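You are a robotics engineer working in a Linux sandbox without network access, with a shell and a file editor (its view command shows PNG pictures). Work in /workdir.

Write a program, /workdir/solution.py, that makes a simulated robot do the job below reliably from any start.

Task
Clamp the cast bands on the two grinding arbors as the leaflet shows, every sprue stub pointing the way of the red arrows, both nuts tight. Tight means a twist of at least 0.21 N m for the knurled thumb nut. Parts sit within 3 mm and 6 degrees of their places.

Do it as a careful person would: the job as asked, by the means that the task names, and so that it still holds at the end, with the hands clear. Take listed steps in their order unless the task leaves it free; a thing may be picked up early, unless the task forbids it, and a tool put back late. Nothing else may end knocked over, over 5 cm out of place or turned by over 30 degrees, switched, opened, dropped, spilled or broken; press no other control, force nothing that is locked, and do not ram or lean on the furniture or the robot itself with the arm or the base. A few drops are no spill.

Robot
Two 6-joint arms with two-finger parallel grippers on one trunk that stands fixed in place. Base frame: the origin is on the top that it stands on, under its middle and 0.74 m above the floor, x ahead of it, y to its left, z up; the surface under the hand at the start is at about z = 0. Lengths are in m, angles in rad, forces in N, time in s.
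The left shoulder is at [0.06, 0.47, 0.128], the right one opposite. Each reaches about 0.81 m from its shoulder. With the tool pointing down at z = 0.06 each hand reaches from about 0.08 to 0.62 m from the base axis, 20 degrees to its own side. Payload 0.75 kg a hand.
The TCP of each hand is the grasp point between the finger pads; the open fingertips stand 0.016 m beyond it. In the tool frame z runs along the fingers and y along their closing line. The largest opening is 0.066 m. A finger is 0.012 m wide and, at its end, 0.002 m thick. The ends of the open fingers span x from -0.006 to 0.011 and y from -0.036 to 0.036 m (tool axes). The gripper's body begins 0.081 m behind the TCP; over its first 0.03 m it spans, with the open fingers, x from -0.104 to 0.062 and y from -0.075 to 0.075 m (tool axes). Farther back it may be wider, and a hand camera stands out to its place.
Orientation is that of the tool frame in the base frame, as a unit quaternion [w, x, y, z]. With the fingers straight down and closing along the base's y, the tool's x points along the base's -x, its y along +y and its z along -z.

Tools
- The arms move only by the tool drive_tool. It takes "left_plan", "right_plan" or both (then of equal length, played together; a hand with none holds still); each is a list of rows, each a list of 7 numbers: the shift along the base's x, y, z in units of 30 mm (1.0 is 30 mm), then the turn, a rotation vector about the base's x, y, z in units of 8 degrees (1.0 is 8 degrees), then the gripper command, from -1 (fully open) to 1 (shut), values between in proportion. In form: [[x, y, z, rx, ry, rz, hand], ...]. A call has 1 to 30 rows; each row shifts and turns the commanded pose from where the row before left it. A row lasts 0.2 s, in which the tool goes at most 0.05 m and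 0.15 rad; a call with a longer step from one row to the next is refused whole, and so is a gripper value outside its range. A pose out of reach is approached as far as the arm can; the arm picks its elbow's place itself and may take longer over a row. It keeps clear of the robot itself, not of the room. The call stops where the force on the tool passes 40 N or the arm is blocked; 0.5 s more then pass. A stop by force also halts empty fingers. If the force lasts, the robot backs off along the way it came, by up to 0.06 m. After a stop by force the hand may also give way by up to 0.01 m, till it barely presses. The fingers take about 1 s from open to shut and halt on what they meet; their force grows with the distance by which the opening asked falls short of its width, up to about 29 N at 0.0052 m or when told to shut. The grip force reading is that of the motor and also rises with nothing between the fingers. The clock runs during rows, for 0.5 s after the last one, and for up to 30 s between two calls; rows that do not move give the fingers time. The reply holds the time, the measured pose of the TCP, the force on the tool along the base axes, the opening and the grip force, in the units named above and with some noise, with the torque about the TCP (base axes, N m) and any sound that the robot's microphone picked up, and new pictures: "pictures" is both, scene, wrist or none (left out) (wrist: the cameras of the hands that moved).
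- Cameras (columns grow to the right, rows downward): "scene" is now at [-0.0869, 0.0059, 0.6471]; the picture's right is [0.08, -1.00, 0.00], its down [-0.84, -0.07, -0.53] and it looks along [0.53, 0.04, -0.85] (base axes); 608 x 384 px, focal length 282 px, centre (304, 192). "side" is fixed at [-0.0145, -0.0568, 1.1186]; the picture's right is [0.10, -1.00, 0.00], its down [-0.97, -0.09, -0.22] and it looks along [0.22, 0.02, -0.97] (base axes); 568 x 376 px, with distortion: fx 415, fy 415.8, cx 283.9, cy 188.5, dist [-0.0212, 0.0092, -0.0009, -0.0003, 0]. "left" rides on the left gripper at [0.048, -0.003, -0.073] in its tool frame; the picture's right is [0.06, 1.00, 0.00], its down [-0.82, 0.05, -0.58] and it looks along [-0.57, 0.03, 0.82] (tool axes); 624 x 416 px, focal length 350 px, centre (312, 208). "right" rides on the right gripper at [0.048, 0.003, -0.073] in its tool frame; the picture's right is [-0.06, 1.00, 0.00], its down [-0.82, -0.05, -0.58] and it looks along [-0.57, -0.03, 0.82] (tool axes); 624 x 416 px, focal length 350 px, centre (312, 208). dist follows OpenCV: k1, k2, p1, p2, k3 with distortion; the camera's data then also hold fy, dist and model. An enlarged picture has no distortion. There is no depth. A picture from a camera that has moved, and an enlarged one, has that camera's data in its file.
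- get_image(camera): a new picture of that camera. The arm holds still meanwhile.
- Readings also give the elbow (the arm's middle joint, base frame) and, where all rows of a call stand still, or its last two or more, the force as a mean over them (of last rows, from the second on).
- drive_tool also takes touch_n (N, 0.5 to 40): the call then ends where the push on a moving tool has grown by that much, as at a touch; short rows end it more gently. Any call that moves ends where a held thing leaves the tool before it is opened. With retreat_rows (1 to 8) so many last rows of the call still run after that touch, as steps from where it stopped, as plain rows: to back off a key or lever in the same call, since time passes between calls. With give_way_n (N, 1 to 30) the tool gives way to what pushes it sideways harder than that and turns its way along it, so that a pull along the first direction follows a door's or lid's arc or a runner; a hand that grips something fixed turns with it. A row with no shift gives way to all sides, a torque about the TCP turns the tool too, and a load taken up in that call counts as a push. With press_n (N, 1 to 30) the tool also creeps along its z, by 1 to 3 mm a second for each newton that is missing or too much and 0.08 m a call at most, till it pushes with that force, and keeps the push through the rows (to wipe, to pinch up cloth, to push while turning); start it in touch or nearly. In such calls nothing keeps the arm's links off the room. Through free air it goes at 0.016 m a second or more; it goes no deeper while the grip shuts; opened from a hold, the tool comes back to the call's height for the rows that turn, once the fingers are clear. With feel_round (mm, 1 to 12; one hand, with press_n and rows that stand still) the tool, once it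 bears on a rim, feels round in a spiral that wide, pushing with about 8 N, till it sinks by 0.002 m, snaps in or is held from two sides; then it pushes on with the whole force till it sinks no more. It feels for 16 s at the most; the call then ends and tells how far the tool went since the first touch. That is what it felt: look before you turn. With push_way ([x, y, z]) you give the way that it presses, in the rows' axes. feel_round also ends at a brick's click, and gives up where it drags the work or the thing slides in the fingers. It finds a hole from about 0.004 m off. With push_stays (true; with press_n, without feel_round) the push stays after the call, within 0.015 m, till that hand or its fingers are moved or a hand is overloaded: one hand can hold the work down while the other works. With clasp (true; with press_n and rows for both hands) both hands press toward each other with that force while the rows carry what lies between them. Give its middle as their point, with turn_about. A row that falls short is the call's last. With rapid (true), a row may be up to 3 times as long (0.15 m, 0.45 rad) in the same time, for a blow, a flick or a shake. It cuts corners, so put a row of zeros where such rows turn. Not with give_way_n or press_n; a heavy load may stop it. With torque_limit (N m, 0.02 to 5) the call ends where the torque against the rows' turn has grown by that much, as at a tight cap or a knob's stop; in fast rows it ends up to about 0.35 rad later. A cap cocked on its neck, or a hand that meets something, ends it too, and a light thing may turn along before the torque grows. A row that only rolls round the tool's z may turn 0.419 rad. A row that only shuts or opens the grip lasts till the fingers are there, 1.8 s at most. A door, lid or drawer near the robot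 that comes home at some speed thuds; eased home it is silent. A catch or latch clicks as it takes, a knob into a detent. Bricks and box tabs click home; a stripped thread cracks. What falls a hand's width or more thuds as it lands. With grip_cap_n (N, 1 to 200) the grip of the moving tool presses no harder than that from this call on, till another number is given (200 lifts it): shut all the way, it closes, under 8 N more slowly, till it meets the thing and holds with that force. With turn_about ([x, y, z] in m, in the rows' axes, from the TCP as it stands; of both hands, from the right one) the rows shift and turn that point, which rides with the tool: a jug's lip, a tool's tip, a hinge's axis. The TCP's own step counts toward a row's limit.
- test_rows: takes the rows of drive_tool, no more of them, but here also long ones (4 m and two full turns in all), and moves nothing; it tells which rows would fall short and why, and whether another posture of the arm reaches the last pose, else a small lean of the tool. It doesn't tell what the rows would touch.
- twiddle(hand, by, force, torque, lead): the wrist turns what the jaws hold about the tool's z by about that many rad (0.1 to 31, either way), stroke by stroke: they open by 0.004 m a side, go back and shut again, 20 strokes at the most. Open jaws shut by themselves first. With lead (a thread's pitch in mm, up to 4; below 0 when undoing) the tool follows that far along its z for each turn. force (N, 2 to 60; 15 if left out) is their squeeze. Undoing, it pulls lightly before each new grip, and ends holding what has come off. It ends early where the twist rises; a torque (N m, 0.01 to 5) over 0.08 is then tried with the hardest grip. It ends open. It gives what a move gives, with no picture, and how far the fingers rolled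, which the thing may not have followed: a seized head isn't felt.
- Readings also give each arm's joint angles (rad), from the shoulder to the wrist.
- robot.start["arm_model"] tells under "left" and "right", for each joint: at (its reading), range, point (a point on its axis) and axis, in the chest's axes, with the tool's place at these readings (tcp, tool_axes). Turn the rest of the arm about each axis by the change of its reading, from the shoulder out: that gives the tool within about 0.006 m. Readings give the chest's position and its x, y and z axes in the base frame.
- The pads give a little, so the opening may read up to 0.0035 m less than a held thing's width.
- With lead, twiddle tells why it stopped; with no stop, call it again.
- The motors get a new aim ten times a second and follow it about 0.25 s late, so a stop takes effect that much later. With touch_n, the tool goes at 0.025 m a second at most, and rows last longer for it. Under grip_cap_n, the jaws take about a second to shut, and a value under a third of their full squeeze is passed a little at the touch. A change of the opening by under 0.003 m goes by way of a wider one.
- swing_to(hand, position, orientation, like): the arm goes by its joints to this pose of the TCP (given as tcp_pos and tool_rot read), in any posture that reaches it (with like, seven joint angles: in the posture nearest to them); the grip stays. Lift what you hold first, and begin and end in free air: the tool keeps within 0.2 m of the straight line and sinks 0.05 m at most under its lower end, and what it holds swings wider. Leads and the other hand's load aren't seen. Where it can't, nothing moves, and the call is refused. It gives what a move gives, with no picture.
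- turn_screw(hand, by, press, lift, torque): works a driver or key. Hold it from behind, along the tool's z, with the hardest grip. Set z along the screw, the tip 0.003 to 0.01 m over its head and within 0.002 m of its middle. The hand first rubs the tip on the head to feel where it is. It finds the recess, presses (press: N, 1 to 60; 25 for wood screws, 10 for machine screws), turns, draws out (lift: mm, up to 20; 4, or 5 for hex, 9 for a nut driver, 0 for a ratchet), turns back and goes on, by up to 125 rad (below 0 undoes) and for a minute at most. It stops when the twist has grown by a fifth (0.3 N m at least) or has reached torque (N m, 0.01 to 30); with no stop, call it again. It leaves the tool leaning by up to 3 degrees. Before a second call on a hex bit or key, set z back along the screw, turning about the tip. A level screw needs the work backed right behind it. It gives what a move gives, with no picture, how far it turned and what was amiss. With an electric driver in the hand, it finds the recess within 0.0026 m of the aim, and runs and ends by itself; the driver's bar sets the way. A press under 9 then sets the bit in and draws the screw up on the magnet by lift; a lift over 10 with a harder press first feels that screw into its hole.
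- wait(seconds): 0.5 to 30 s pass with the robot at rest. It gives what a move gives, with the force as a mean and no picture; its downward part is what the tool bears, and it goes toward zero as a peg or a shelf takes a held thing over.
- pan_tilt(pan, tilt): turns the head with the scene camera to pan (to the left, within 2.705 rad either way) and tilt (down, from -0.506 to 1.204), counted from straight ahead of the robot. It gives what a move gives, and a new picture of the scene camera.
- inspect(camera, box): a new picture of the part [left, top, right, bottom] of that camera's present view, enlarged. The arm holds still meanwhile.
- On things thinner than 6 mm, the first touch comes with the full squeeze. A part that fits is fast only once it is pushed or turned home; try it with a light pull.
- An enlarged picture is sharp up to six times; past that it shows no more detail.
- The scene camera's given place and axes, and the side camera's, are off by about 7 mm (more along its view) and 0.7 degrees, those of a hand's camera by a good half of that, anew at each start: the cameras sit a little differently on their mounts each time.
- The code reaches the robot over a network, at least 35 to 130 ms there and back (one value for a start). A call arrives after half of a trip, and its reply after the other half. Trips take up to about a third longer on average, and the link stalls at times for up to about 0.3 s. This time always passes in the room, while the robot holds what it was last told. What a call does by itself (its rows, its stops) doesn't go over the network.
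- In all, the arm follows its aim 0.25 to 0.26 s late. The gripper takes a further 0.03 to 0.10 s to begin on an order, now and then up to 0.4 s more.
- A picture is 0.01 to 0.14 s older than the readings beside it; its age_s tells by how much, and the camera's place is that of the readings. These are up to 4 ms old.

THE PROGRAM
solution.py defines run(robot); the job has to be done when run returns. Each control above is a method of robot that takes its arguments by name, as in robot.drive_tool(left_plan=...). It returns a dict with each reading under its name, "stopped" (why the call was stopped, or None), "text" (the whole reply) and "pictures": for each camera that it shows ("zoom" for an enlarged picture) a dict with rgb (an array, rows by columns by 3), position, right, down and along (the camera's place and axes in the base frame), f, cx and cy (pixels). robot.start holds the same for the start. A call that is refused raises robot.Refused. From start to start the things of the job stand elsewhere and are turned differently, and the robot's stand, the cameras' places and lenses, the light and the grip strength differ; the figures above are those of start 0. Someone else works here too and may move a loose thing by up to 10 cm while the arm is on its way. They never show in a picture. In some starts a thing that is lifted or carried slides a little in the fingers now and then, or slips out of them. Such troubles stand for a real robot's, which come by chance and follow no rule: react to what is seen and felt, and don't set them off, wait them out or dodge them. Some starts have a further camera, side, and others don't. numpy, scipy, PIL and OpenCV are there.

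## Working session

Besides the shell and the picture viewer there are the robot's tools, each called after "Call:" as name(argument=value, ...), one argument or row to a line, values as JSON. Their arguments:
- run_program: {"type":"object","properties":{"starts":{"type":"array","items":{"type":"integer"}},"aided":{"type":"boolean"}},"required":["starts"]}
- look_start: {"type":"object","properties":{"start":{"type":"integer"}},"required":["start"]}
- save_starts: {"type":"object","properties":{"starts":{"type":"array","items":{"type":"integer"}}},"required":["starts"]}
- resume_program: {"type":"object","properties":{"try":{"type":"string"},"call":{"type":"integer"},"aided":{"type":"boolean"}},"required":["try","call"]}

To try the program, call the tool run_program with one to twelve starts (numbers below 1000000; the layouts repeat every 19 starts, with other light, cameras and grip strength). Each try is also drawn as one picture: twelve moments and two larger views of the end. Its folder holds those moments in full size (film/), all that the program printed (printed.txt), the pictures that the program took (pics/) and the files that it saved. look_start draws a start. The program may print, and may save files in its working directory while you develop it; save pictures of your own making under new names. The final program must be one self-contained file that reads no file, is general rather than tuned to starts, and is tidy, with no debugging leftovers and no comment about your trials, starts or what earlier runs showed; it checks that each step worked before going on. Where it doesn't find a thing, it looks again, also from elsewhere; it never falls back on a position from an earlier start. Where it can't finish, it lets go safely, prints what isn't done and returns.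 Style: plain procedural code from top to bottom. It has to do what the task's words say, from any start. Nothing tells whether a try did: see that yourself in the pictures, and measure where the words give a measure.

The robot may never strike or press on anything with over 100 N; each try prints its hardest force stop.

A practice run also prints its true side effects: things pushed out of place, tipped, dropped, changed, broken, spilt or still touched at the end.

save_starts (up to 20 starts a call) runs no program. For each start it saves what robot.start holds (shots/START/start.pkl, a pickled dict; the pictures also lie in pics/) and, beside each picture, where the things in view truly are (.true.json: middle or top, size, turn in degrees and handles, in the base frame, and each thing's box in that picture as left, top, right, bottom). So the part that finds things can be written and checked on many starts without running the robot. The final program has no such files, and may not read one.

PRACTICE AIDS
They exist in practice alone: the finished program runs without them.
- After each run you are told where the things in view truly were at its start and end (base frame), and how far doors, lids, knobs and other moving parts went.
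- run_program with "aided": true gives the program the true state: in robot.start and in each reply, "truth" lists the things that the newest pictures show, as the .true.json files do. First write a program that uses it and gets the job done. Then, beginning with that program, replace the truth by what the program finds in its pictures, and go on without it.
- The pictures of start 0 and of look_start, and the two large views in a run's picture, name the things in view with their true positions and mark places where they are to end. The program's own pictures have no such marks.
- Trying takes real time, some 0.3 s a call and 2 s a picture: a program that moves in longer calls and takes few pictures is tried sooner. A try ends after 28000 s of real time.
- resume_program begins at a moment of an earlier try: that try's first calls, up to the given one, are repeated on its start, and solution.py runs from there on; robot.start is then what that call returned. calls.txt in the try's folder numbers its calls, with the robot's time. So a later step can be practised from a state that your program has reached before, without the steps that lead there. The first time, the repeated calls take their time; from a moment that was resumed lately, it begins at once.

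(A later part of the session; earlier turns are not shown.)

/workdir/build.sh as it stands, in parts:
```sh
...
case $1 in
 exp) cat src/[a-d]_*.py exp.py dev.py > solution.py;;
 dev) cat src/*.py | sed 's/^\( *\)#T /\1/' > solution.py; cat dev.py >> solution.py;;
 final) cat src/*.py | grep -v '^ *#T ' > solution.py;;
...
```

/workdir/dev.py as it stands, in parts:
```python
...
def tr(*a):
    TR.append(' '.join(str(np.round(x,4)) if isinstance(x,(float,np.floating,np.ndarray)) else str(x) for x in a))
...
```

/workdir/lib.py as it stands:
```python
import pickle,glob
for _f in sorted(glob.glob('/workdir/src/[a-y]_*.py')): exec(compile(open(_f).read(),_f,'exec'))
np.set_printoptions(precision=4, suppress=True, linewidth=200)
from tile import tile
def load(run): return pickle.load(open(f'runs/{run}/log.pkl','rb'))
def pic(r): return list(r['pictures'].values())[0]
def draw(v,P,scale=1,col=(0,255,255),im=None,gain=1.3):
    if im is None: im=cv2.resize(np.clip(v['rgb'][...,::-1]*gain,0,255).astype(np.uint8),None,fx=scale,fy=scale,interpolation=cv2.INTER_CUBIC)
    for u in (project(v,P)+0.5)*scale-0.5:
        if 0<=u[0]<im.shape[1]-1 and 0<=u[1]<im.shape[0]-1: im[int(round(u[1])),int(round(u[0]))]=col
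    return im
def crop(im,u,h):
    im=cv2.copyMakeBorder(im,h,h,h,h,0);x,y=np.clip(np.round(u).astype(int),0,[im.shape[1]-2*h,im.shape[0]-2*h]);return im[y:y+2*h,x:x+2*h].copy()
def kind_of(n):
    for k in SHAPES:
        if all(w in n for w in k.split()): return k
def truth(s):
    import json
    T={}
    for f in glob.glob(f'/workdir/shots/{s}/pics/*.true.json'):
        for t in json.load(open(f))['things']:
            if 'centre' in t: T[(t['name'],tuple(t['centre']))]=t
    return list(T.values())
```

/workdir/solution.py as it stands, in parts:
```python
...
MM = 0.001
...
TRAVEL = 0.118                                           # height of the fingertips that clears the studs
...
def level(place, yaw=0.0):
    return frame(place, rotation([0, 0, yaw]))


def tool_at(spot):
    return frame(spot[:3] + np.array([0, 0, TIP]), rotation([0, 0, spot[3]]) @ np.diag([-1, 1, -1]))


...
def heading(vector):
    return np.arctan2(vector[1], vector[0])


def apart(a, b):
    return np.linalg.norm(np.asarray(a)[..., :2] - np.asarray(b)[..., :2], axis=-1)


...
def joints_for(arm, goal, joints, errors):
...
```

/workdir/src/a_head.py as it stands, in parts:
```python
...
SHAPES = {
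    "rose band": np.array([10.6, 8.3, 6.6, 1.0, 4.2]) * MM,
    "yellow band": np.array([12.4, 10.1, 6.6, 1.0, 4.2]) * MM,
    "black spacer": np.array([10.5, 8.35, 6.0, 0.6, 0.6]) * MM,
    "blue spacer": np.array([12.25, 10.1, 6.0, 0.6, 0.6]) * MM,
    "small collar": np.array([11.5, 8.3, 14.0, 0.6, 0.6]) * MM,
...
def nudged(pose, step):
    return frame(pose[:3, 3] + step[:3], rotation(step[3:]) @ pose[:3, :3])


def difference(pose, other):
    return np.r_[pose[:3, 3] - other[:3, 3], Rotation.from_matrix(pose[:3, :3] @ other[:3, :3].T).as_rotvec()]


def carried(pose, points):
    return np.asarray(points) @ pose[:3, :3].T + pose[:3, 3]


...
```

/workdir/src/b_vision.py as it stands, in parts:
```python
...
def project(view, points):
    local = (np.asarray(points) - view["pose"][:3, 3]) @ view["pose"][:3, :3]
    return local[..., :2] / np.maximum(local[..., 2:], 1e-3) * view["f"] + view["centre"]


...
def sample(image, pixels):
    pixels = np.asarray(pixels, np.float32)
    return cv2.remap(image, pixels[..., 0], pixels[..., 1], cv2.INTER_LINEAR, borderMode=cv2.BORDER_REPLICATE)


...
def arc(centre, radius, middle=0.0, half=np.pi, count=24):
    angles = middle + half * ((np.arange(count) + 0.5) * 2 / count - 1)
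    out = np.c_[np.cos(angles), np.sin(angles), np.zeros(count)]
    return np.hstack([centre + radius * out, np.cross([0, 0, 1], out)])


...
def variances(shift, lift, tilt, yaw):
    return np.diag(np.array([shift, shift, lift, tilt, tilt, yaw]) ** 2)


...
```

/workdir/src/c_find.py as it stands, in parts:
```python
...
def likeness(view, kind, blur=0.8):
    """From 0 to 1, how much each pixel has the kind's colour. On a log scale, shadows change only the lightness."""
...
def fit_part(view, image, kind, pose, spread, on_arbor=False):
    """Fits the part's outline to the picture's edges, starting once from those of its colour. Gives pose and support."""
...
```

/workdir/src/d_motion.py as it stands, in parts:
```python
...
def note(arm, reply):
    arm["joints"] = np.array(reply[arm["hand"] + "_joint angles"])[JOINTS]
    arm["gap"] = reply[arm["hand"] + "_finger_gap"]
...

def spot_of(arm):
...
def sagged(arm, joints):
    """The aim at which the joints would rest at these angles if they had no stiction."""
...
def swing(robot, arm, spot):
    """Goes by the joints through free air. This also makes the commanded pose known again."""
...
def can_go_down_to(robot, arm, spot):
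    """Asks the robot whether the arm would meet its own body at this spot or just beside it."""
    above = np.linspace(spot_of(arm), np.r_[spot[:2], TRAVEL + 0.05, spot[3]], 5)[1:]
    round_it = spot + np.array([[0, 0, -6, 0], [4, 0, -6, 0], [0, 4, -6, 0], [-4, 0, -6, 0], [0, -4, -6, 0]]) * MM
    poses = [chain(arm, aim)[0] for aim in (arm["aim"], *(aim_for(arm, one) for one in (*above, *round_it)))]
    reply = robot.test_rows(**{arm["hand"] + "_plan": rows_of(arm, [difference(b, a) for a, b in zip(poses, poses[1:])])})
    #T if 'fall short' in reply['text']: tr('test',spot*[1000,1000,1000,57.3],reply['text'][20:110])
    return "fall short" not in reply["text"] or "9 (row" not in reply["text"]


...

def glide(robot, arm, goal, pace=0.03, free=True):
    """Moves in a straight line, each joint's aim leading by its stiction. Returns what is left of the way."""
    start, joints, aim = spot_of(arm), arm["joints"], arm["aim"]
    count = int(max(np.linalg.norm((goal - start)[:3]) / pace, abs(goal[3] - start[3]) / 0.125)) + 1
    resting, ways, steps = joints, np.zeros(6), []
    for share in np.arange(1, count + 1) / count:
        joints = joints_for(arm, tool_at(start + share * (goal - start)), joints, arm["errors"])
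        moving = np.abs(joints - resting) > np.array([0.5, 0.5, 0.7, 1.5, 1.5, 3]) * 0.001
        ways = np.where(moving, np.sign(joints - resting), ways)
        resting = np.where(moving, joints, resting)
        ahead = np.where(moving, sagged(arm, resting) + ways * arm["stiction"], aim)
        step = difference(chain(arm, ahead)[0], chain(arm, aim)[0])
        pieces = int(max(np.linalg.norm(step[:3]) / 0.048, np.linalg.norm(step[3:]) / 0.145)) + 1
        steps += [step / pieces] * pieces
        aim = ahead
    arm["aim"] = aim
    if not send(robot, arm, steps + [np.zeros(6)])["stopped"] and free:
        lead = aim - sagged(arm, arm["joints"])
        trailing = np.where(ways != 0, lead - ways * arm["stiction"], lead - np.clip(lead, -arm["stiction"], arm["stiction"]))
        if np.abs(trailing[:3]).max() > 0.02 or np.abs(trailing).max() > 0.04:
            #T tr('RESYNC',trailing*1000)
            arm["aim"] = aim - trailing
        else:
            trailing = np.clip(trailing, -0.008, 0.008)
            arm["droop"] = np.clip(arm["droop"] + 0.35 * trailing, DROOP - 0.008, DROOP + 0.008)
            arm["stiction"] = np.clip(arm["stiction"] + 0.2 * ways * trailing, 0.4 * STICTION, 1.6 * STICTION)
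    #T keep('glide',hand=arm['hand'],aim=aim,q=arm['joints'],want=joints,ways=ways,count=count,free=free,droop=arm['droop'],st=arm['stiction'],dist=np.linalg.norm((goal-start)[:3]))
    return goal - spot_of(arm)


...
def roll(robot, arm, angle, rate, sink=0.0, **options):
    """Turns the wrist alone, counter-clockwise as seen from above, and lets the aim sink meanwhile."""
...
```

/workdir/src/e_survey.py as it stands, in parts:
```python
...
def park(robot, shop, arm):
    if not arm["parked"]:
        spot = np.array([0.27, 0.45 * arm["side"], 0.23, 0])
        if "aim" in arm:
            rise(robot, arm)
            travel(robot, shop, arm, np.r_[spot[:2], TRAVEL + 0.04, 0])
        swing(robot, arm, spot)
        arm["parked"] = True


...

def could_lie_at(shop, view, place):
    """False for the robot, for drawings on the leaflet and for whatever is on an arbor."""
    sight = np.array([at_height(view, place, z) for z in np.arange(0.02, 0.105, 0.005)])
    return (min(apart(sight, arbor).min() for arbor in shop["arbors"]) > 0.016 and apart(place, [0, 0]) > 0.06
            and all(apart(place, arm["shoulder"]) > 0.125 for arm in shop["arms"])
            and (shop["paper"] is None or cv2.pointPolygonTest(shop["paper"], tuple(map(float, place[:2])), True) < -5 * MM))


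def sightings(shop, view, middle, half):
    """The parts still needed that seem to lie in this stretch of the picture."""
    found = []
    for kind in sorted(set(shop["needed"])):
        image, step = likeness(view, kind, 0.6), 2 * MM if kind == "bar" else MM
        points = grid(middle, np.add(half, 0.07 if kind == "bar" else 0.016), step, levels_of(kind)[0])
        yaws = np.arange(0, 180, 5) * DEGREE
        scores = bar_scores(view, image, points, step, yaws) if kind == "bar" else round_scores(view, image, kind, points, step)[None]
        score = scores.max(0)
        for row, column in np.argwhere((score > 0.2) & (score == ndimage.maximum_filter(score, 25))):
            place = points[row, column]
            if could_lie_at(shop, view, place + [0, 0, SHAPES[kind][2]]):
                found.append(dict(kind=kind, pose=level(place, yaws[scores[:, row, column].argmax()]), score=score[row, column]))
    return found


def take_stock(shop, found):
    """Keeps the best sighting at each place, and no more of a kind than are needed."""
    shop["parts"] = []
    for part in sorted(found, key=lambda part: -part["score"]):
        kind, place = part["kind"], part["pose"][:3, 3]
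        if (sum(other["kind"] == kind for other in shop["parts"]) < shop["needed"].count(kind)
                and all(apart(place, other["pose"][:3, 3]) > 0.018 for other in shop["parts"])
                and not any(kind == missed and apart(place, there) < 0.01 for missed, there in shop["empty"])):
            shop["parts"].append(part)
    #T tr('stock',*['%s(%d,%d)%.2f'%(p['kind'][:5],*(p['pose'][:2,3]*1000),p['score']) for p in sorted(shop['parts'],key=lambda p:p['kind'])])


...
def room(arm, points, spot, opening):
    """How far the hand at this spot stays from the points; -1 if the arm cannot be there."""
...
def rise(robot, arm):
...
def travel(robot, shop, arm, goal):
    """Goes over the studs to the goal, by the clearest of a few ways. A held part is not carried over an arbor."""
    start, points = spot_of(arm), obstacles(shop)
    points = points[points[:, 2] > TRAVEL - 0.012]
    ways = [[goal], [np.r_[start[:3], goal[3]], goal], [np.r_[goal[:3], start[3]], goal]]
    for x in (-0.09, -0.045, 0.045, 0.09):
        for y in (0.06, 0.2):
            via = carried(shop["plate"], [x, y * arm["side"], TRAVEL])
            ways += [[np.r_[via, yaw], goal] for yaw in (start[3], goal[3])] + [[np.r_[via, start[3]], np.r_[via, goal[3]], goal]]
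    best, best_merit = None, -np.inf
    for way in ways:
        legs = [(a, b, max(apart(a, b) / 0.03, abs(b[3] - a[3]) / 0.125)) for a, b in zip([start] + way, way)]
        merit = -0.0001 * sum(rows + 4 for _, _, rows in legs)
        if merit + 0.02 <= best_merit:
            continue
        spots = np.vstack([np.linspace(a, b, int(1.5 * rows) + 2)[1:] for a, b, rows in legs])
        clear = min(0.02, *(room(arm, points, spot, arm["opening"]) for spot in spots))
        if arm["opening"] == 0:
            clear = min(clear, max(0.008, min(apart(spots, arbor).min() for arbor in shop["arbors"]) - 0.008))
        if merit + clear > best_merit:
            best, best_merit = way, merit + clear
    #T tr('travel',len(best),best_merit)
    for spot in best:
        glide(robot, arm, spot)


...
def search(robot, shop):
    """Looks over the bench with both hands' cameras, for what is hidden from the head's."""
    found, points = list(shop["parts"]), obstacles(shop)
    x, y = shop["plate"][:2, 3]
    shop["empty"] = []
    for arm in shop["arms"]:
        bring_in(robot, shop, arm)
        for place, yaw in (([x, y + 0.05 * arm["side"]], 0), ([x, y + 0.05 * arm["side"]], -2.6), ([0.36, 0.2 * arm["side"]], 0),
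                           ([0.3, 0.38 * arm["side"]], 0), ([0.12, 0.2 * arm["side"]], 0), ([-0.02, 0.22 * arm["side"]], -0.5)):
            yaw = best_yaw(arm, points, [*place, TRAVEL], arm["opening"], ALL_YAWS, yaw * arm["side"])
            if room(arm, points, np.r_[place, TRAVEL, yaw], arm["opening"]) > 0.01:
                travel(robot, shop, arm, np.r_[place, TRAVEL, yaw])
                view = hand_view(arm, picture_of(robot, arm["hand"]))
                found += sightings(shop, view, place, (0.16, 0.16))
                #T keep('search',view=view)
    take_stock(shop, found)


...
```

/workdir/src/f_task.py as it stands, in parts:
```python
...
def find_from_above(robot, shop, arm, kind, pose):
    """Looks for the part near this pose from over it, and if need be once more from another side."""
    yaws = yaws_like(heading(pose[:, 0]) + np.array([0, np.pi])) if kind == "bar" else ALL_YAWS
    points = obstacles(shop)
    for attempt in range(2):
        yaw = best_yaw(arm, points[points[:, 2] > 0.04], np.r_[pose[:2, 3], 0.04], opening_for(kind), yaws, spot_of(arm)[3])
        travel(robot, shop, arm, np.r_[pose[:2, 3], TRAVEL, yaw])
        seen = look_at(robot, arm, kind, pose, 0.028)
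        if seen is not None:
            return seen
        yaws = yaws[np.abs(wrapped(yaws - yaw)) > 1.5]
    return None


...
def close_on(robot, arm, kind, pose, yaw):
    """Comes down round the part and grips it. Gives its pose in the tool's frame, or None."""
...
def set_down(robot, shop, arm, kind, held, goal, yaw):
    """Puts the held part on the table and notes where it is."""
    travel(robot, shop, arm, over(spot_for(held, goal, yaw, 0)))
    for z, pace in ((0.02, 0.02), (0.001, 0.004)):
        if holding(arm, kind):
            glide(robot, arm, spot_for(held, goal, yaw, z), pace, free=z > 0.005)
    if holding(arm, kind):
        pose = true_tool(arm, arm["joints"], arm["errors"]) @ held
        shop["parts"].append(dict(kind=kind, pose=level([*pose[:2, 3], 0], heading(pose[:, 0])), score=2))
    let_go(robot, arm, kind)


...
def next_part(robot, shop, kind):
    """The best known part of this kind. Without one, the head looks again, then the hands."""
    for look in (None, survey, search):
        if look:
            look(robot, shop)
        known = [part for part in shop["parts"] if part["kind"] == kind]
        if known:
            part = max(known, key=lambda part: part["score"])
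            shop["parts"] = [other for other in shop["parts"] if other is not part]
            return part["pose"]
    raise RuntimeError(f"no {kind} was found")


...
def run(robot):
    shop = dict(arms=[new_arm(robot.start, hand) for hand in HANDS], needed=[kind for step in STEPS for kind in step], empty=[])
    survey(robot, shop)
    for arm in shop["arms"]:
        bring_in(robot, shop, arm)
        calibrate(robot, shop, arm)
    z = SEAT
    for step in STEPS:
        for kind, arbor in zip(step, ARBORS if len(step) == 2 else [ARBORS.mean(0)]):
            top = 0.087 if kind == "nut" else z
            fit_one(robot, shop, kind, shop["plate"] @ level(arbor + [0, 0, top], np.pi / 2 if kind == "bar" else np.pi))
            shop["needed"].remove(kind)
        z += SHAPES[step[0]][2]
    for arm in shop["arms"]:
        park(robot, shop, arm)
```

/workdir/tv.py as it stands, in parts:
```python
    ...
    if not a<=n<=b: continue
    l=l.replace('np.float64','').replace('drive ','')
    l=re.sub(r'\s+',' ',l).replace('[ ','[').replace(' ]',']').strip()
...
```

```bash
cd /workdir && python3 - <<'EOF'
s=open('src/d_motion.py').read()
s=s.replace('''def glide(robot, arm, goal, pace=0.03, free=True):
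    """Moves in a straight line, each joint's aim leading by its stiction. Returns what is left of the way."""
''','''def way_between(arm, start, goal, count):
    """Spots on an arc round the shoulder. A straight way would cut in and throw the elbow back at the wall."""
    centre = arm["shoulder"][:2]
    ends = [np.r_[apart(spot, centre), heading(spot[:2] - centre), spot[2:]] for spot in (start, goal)]
    radius, azimuth, z, yaw = np.linspace(*ends, count + 1)[1:].T
    return np.c_[centre[0] + radius * np.cos(azimuth), centre[1] + radius * np.sin(azimuth), z, yaw]


def glide(robot, arm, goal, pace=0.03, free=True):
    """Moves to the goal, each joint's aim leading by its stiction. Returns what is left of the way."""
''')
s=s.replace('''    for share in np.arange(1, count + 1) / count:
        joints = joints_for(arm, tool_at(start + share * (goal - start)), joints, arm["errors"])''','''    for spot in way_between(arm, start, goal, count):
        joints = joints_for(arm, tool_at(spot), joints, arm["errors"])''')
s=s.replace('''above = np.linspace(spot_of(arm), np.r_[spot[:2], TRAVEL + 0.05, spot[3]], 5)[1:]''','''above = way_between(arm, spot_of(arm), np.r_[spot[:2], TRAVEL + 0.05, spot[3]], 4)''')
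open('src/d_motion.py','w').write(s)
s=open('src/e_survey.py').read()
s=s.replace('''        spot = np.array([0.27, 0.45 * arm["side"], 0.23, 0])
        if "aim" in arm:
            rise(robot, arm)
            travel(robot, shop, arm, np.r_[spot[:2], TRAVEL + 0.04, 0])
''','''        spot = np.array([0.33, 0.43 * arm["side"], 0.17 if "aim" in arm else 0.28, 0])
        if "aim" in arm:
            rise(robot, arm)
            travel(robot, shop, arm, spot)
''')
s=s.replace('''np.vstack([np.linspace(a, b, int(1.5 * rows) + 2)[1:] for a, b, rows in legs])''','''np.vstack([way_between(arm, a, b, int(1.5 * rows) + 1) for a, b, rows in legs])''')
s=s.replace('''def could_lie_at(shop, view, place):''','''def could_lie_at(shop, view, kind, place):''').replace('could_lie_at(shop, view, place + [0','could_lie_at(shop, view, kind, place + [0')
s=s.replace('''    return (min(apart(sight, arbor)''','''    margin = 25 * MM if kind.endswith("collar") else 5 * MM
    return (min(apart(sight, arbor)''').replace("True) < -5 * MM))","True) < -margin))")
s=s.replace('''    shop["parts"] = []
    for part in sorted(found, key=lambda part: -part["score"]):
        kind, place = part["kind"], part["pose"][:3, 3]
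        if (sum(other["kind"] == kind for other in shop["parts"]) < shop["needed"].count(kind)
                and all(apart(place, other["pose"][:3, 3]) > 0.018 for other in shop["parts"])
                and not any(kind == missed and apart(place, there) < 0.01 for missed, there in shop["empty"])):
''','''    shop["parts"] = []
    for part in found:
        misses = sum(part["kind"] == kind and apart(part["pose"][:3, 3], place) < 0.012 for kind, place in shop["misses"])
        part["worth"] = part["score"] * 0.6 ** misses
    for part in sorted(found, key=lambda part: -part["worth"]):
        kind, place = part["kind"], part["pose"][:3, 3]
        if (part["worth"] > 0.18 and sum(other["kind"] == kind for other in shop["parts"]) < shop["needed"].count(kind)
                and all(apart(place, other["pose"][:3, 3]) > 0.018 for other in shop["parts"])):
''').replace('''    shop["empty"] = []\n''','')
s=s.replace('and no more of a kind than are needed."""','and no more of a kind than are needed. Places tried in vain count less."""')
open('src/e_survey.py','w').write(s)
s=open('src/f_task.py').read()
s=s.replace('shop["empty"]','shop["misses"]').replace('empty=[]','misses=[]').replace('key=lambda part: part["score"])','key=lambda part: part["worth"])').replace('score=2))','score=2, worth=2))')
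s=s.replace('''        travel(robot, shop, arm, np.r_[pose[:2, 3], TRAVEL, yaw])
        seen = look_at''','''        if room(arm, points, np.r_[pose[:2, 3], TRAVEL, yaw], arm["opening"]) < 3 * MM:
            break
        travel(robot, shop, arm, np.r_[pose[:2, 3], TRAVEL, yaw])
        seen = look_at''')
open('src/f_task.py','w').write(s)
EOF
cat > mkexp.py <<'EOF'
# mkexp.py RUN index : builds solution.py from src + exp.py with the saved state embedded
import sys,pickle,base64,zlib,re,glob
L=pickle.load(open(f'runs/{sys.argv[1]}/log.pkl','rb'));st=[k for t,k in L if t=='state'][int(sys.argv[2])]
import numpy as np
for a in st['shop']['arms']+[st['arm']]: a['lens']=dict(a['lens'],rgb=np.zeros(a['lens']['rgb'].shape[:2],bool))
print('state at call',st['n'])
src=''.join(open(f).read() for f in sorted(glob.glob('src/*.py')));src=re.sub(r'(?m)^( *)#T ',r'\1',src)
src+='\nimport pickle,base64,zlib\nSTATE=pickle.loads(zlib.decompress(base64.b64decode(%r)))\n'%base64.b64encode(zlib.compress(pickle.dumps(st)))
open('solution.py','w').write(src+open('exp.py').read()+open('dev.py').read())
EOF
cat > exp.py <<'EOF'
def run(robot):
    shop,goal=STATE['shop'],STATE['goal'];arm=[a for a in shop['arms'] if a['hand']==STATE['arm']['hand']][0]
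    note(arm,robot.start);arm['aim']=sagged(arm,arm['joints']);arm['opening']=0.039
    rise(robot,arm);swing(robot,arm,np.r_[goal[:2,3],0.14,1.7])
    pose=level([*goal[:2,3],0.0815]);close_on(robot,arm,'nut',pose,1.7)
    def nut():
        r=robot.get_image(camera='left');t=[t for t in r['truth'] if 'nut' in t['name'] and t['centre'][2]>0.05]
        tr('truth',t[0] if t and robot.n<20 else [(x['yaw'],x['centre'][2]) for x in t])
    nut();roll(robot,arm,-1.1,0.13);nut()
    for i in range(45):
        r=roll(robot,arm,-0.03,0.13);TR[-1]+=' yaw %.2f lead %.4f z %.1f'%(spot_of(arm)[3]*57.3,arm['aim'][5]-arm['joints'][5],spot_of(arm)[2]*1000)
        if i%4==3: nut()
        if r['stopped']: break
EOF
python3 mkexp.py 014_start0 0; sed -n '472,477p' runs/014_start0/calls.txt | cut -c1-150
```

```text
state at call 447
472 738.2 s drive_tool
473 739.6 s drive_tool
474 743.1 s drive_tool
475 744.5 s drive_tool
476 746.7 s drive_tool
477 748.1 s drive_tool
```

Call:
resume_program(
  try="014_start0",
  call=474,
  aided=true,
)

```text
start 0: the program ran to its end; ended at 794 s after 65 calls; force stops 0; side effects: ga nut b is still touched; picture: runs/015_start0/film.png
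truly, at the start (base frame, m): cast rose gold band middle [0.169, 0.377, 0.024], turned -57.0 degrees; blue spacer middle [0.161, 0.324, 0.024], turned 150.0 degrees; cast rose gold band middle [0.154, 0.271, 0.024], turned 97.0 degrees; small clamp collar middle [0.227, 0.371, 0.028], turned -32.0 degrees; cast yellow gold band middle [0.222, 0.317, 0.024], turned 21.0 degrees; black spacer middle [0.213, 0.262, 0.024], turned 174.0 degrees; cast yellow gold band middle [0.267, -0.106, 0.024], turned 64.0 degrees; black spacer middle [0.25, -0.16, 0.024], turned 11.0 degrees; cast yellow gold band middle [0.233, -0.214, 0.024], turned -142.0 degrees; blue spacer middle [0.323, -0.124, 0.024], turned -65.0 degrees; cast rose gold band middle [0.307, -0.179, 0.024], turned -118.0 degrees; large clamp collar middle [0.292, -0.23, 0.028], turned 89.0 degrees; orange bridge bar middle [0.327, 0.179, 0.018], turned -91.0 degrees; knurled thumb nut middle [0.326, 0.052, 0.008], turned -29.0 degrees; knurled thumb nut middle [0.133, -0.158, 0.008], turned -95.0 degrees; left ring board middle [0.19, 0.32, 0.012], turned -97.0 degrees
truly, at the end (base frame, m): cast rose gold band middle [0.216, 0.107, 0.042], turned 178.0 degrees; blue spacer middle [0.218, 0.023, 0.048], turned 127.0 degrees; cast rose gold band middle [0.216, 0.107, 0.054], turned -179.0 degrees; small clamp collar middle [0.218, 0.107, 0.064], turned -37.0 degrees; cast yellow gold band middle [0.216, 0.023, 0.029], turned -180.0 degrees; black spacer middle [0.218, 0.107, 0.048], turned 175.0 degrees; cast yellow gold band middle [0.216, 0.023, 0.054], turned -180.0 degrees; black spacer middle [0.218, 0.107, 0.035], turned 23.0 degrees; cast yellow gold band middle [0.216, 0.023, 0.042], turned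 180.0 degrees; blue spacer middle [0.218, 0.023, 0.035], turned -69.0 degrees; cast rose gold band middle [0.216, 0.107, 0.029], turned -180.0 degrees; large clamp collar middle [0.218, 0.023, 0.064], turned 89.0 degrees; orange bridge bar middle [0.219, 0.066, 0.075], turned -90.0 degrees; knurled thumb nut middle [0.326, 0.052, 0.008], turned -29.0 degrees; knurled thumb nut middle [0.218, 0.107, 0.087], turned 163.0 degrees; wooden rest middle [0.327, 0.179, 0.007], turned -91.0 degrees
```

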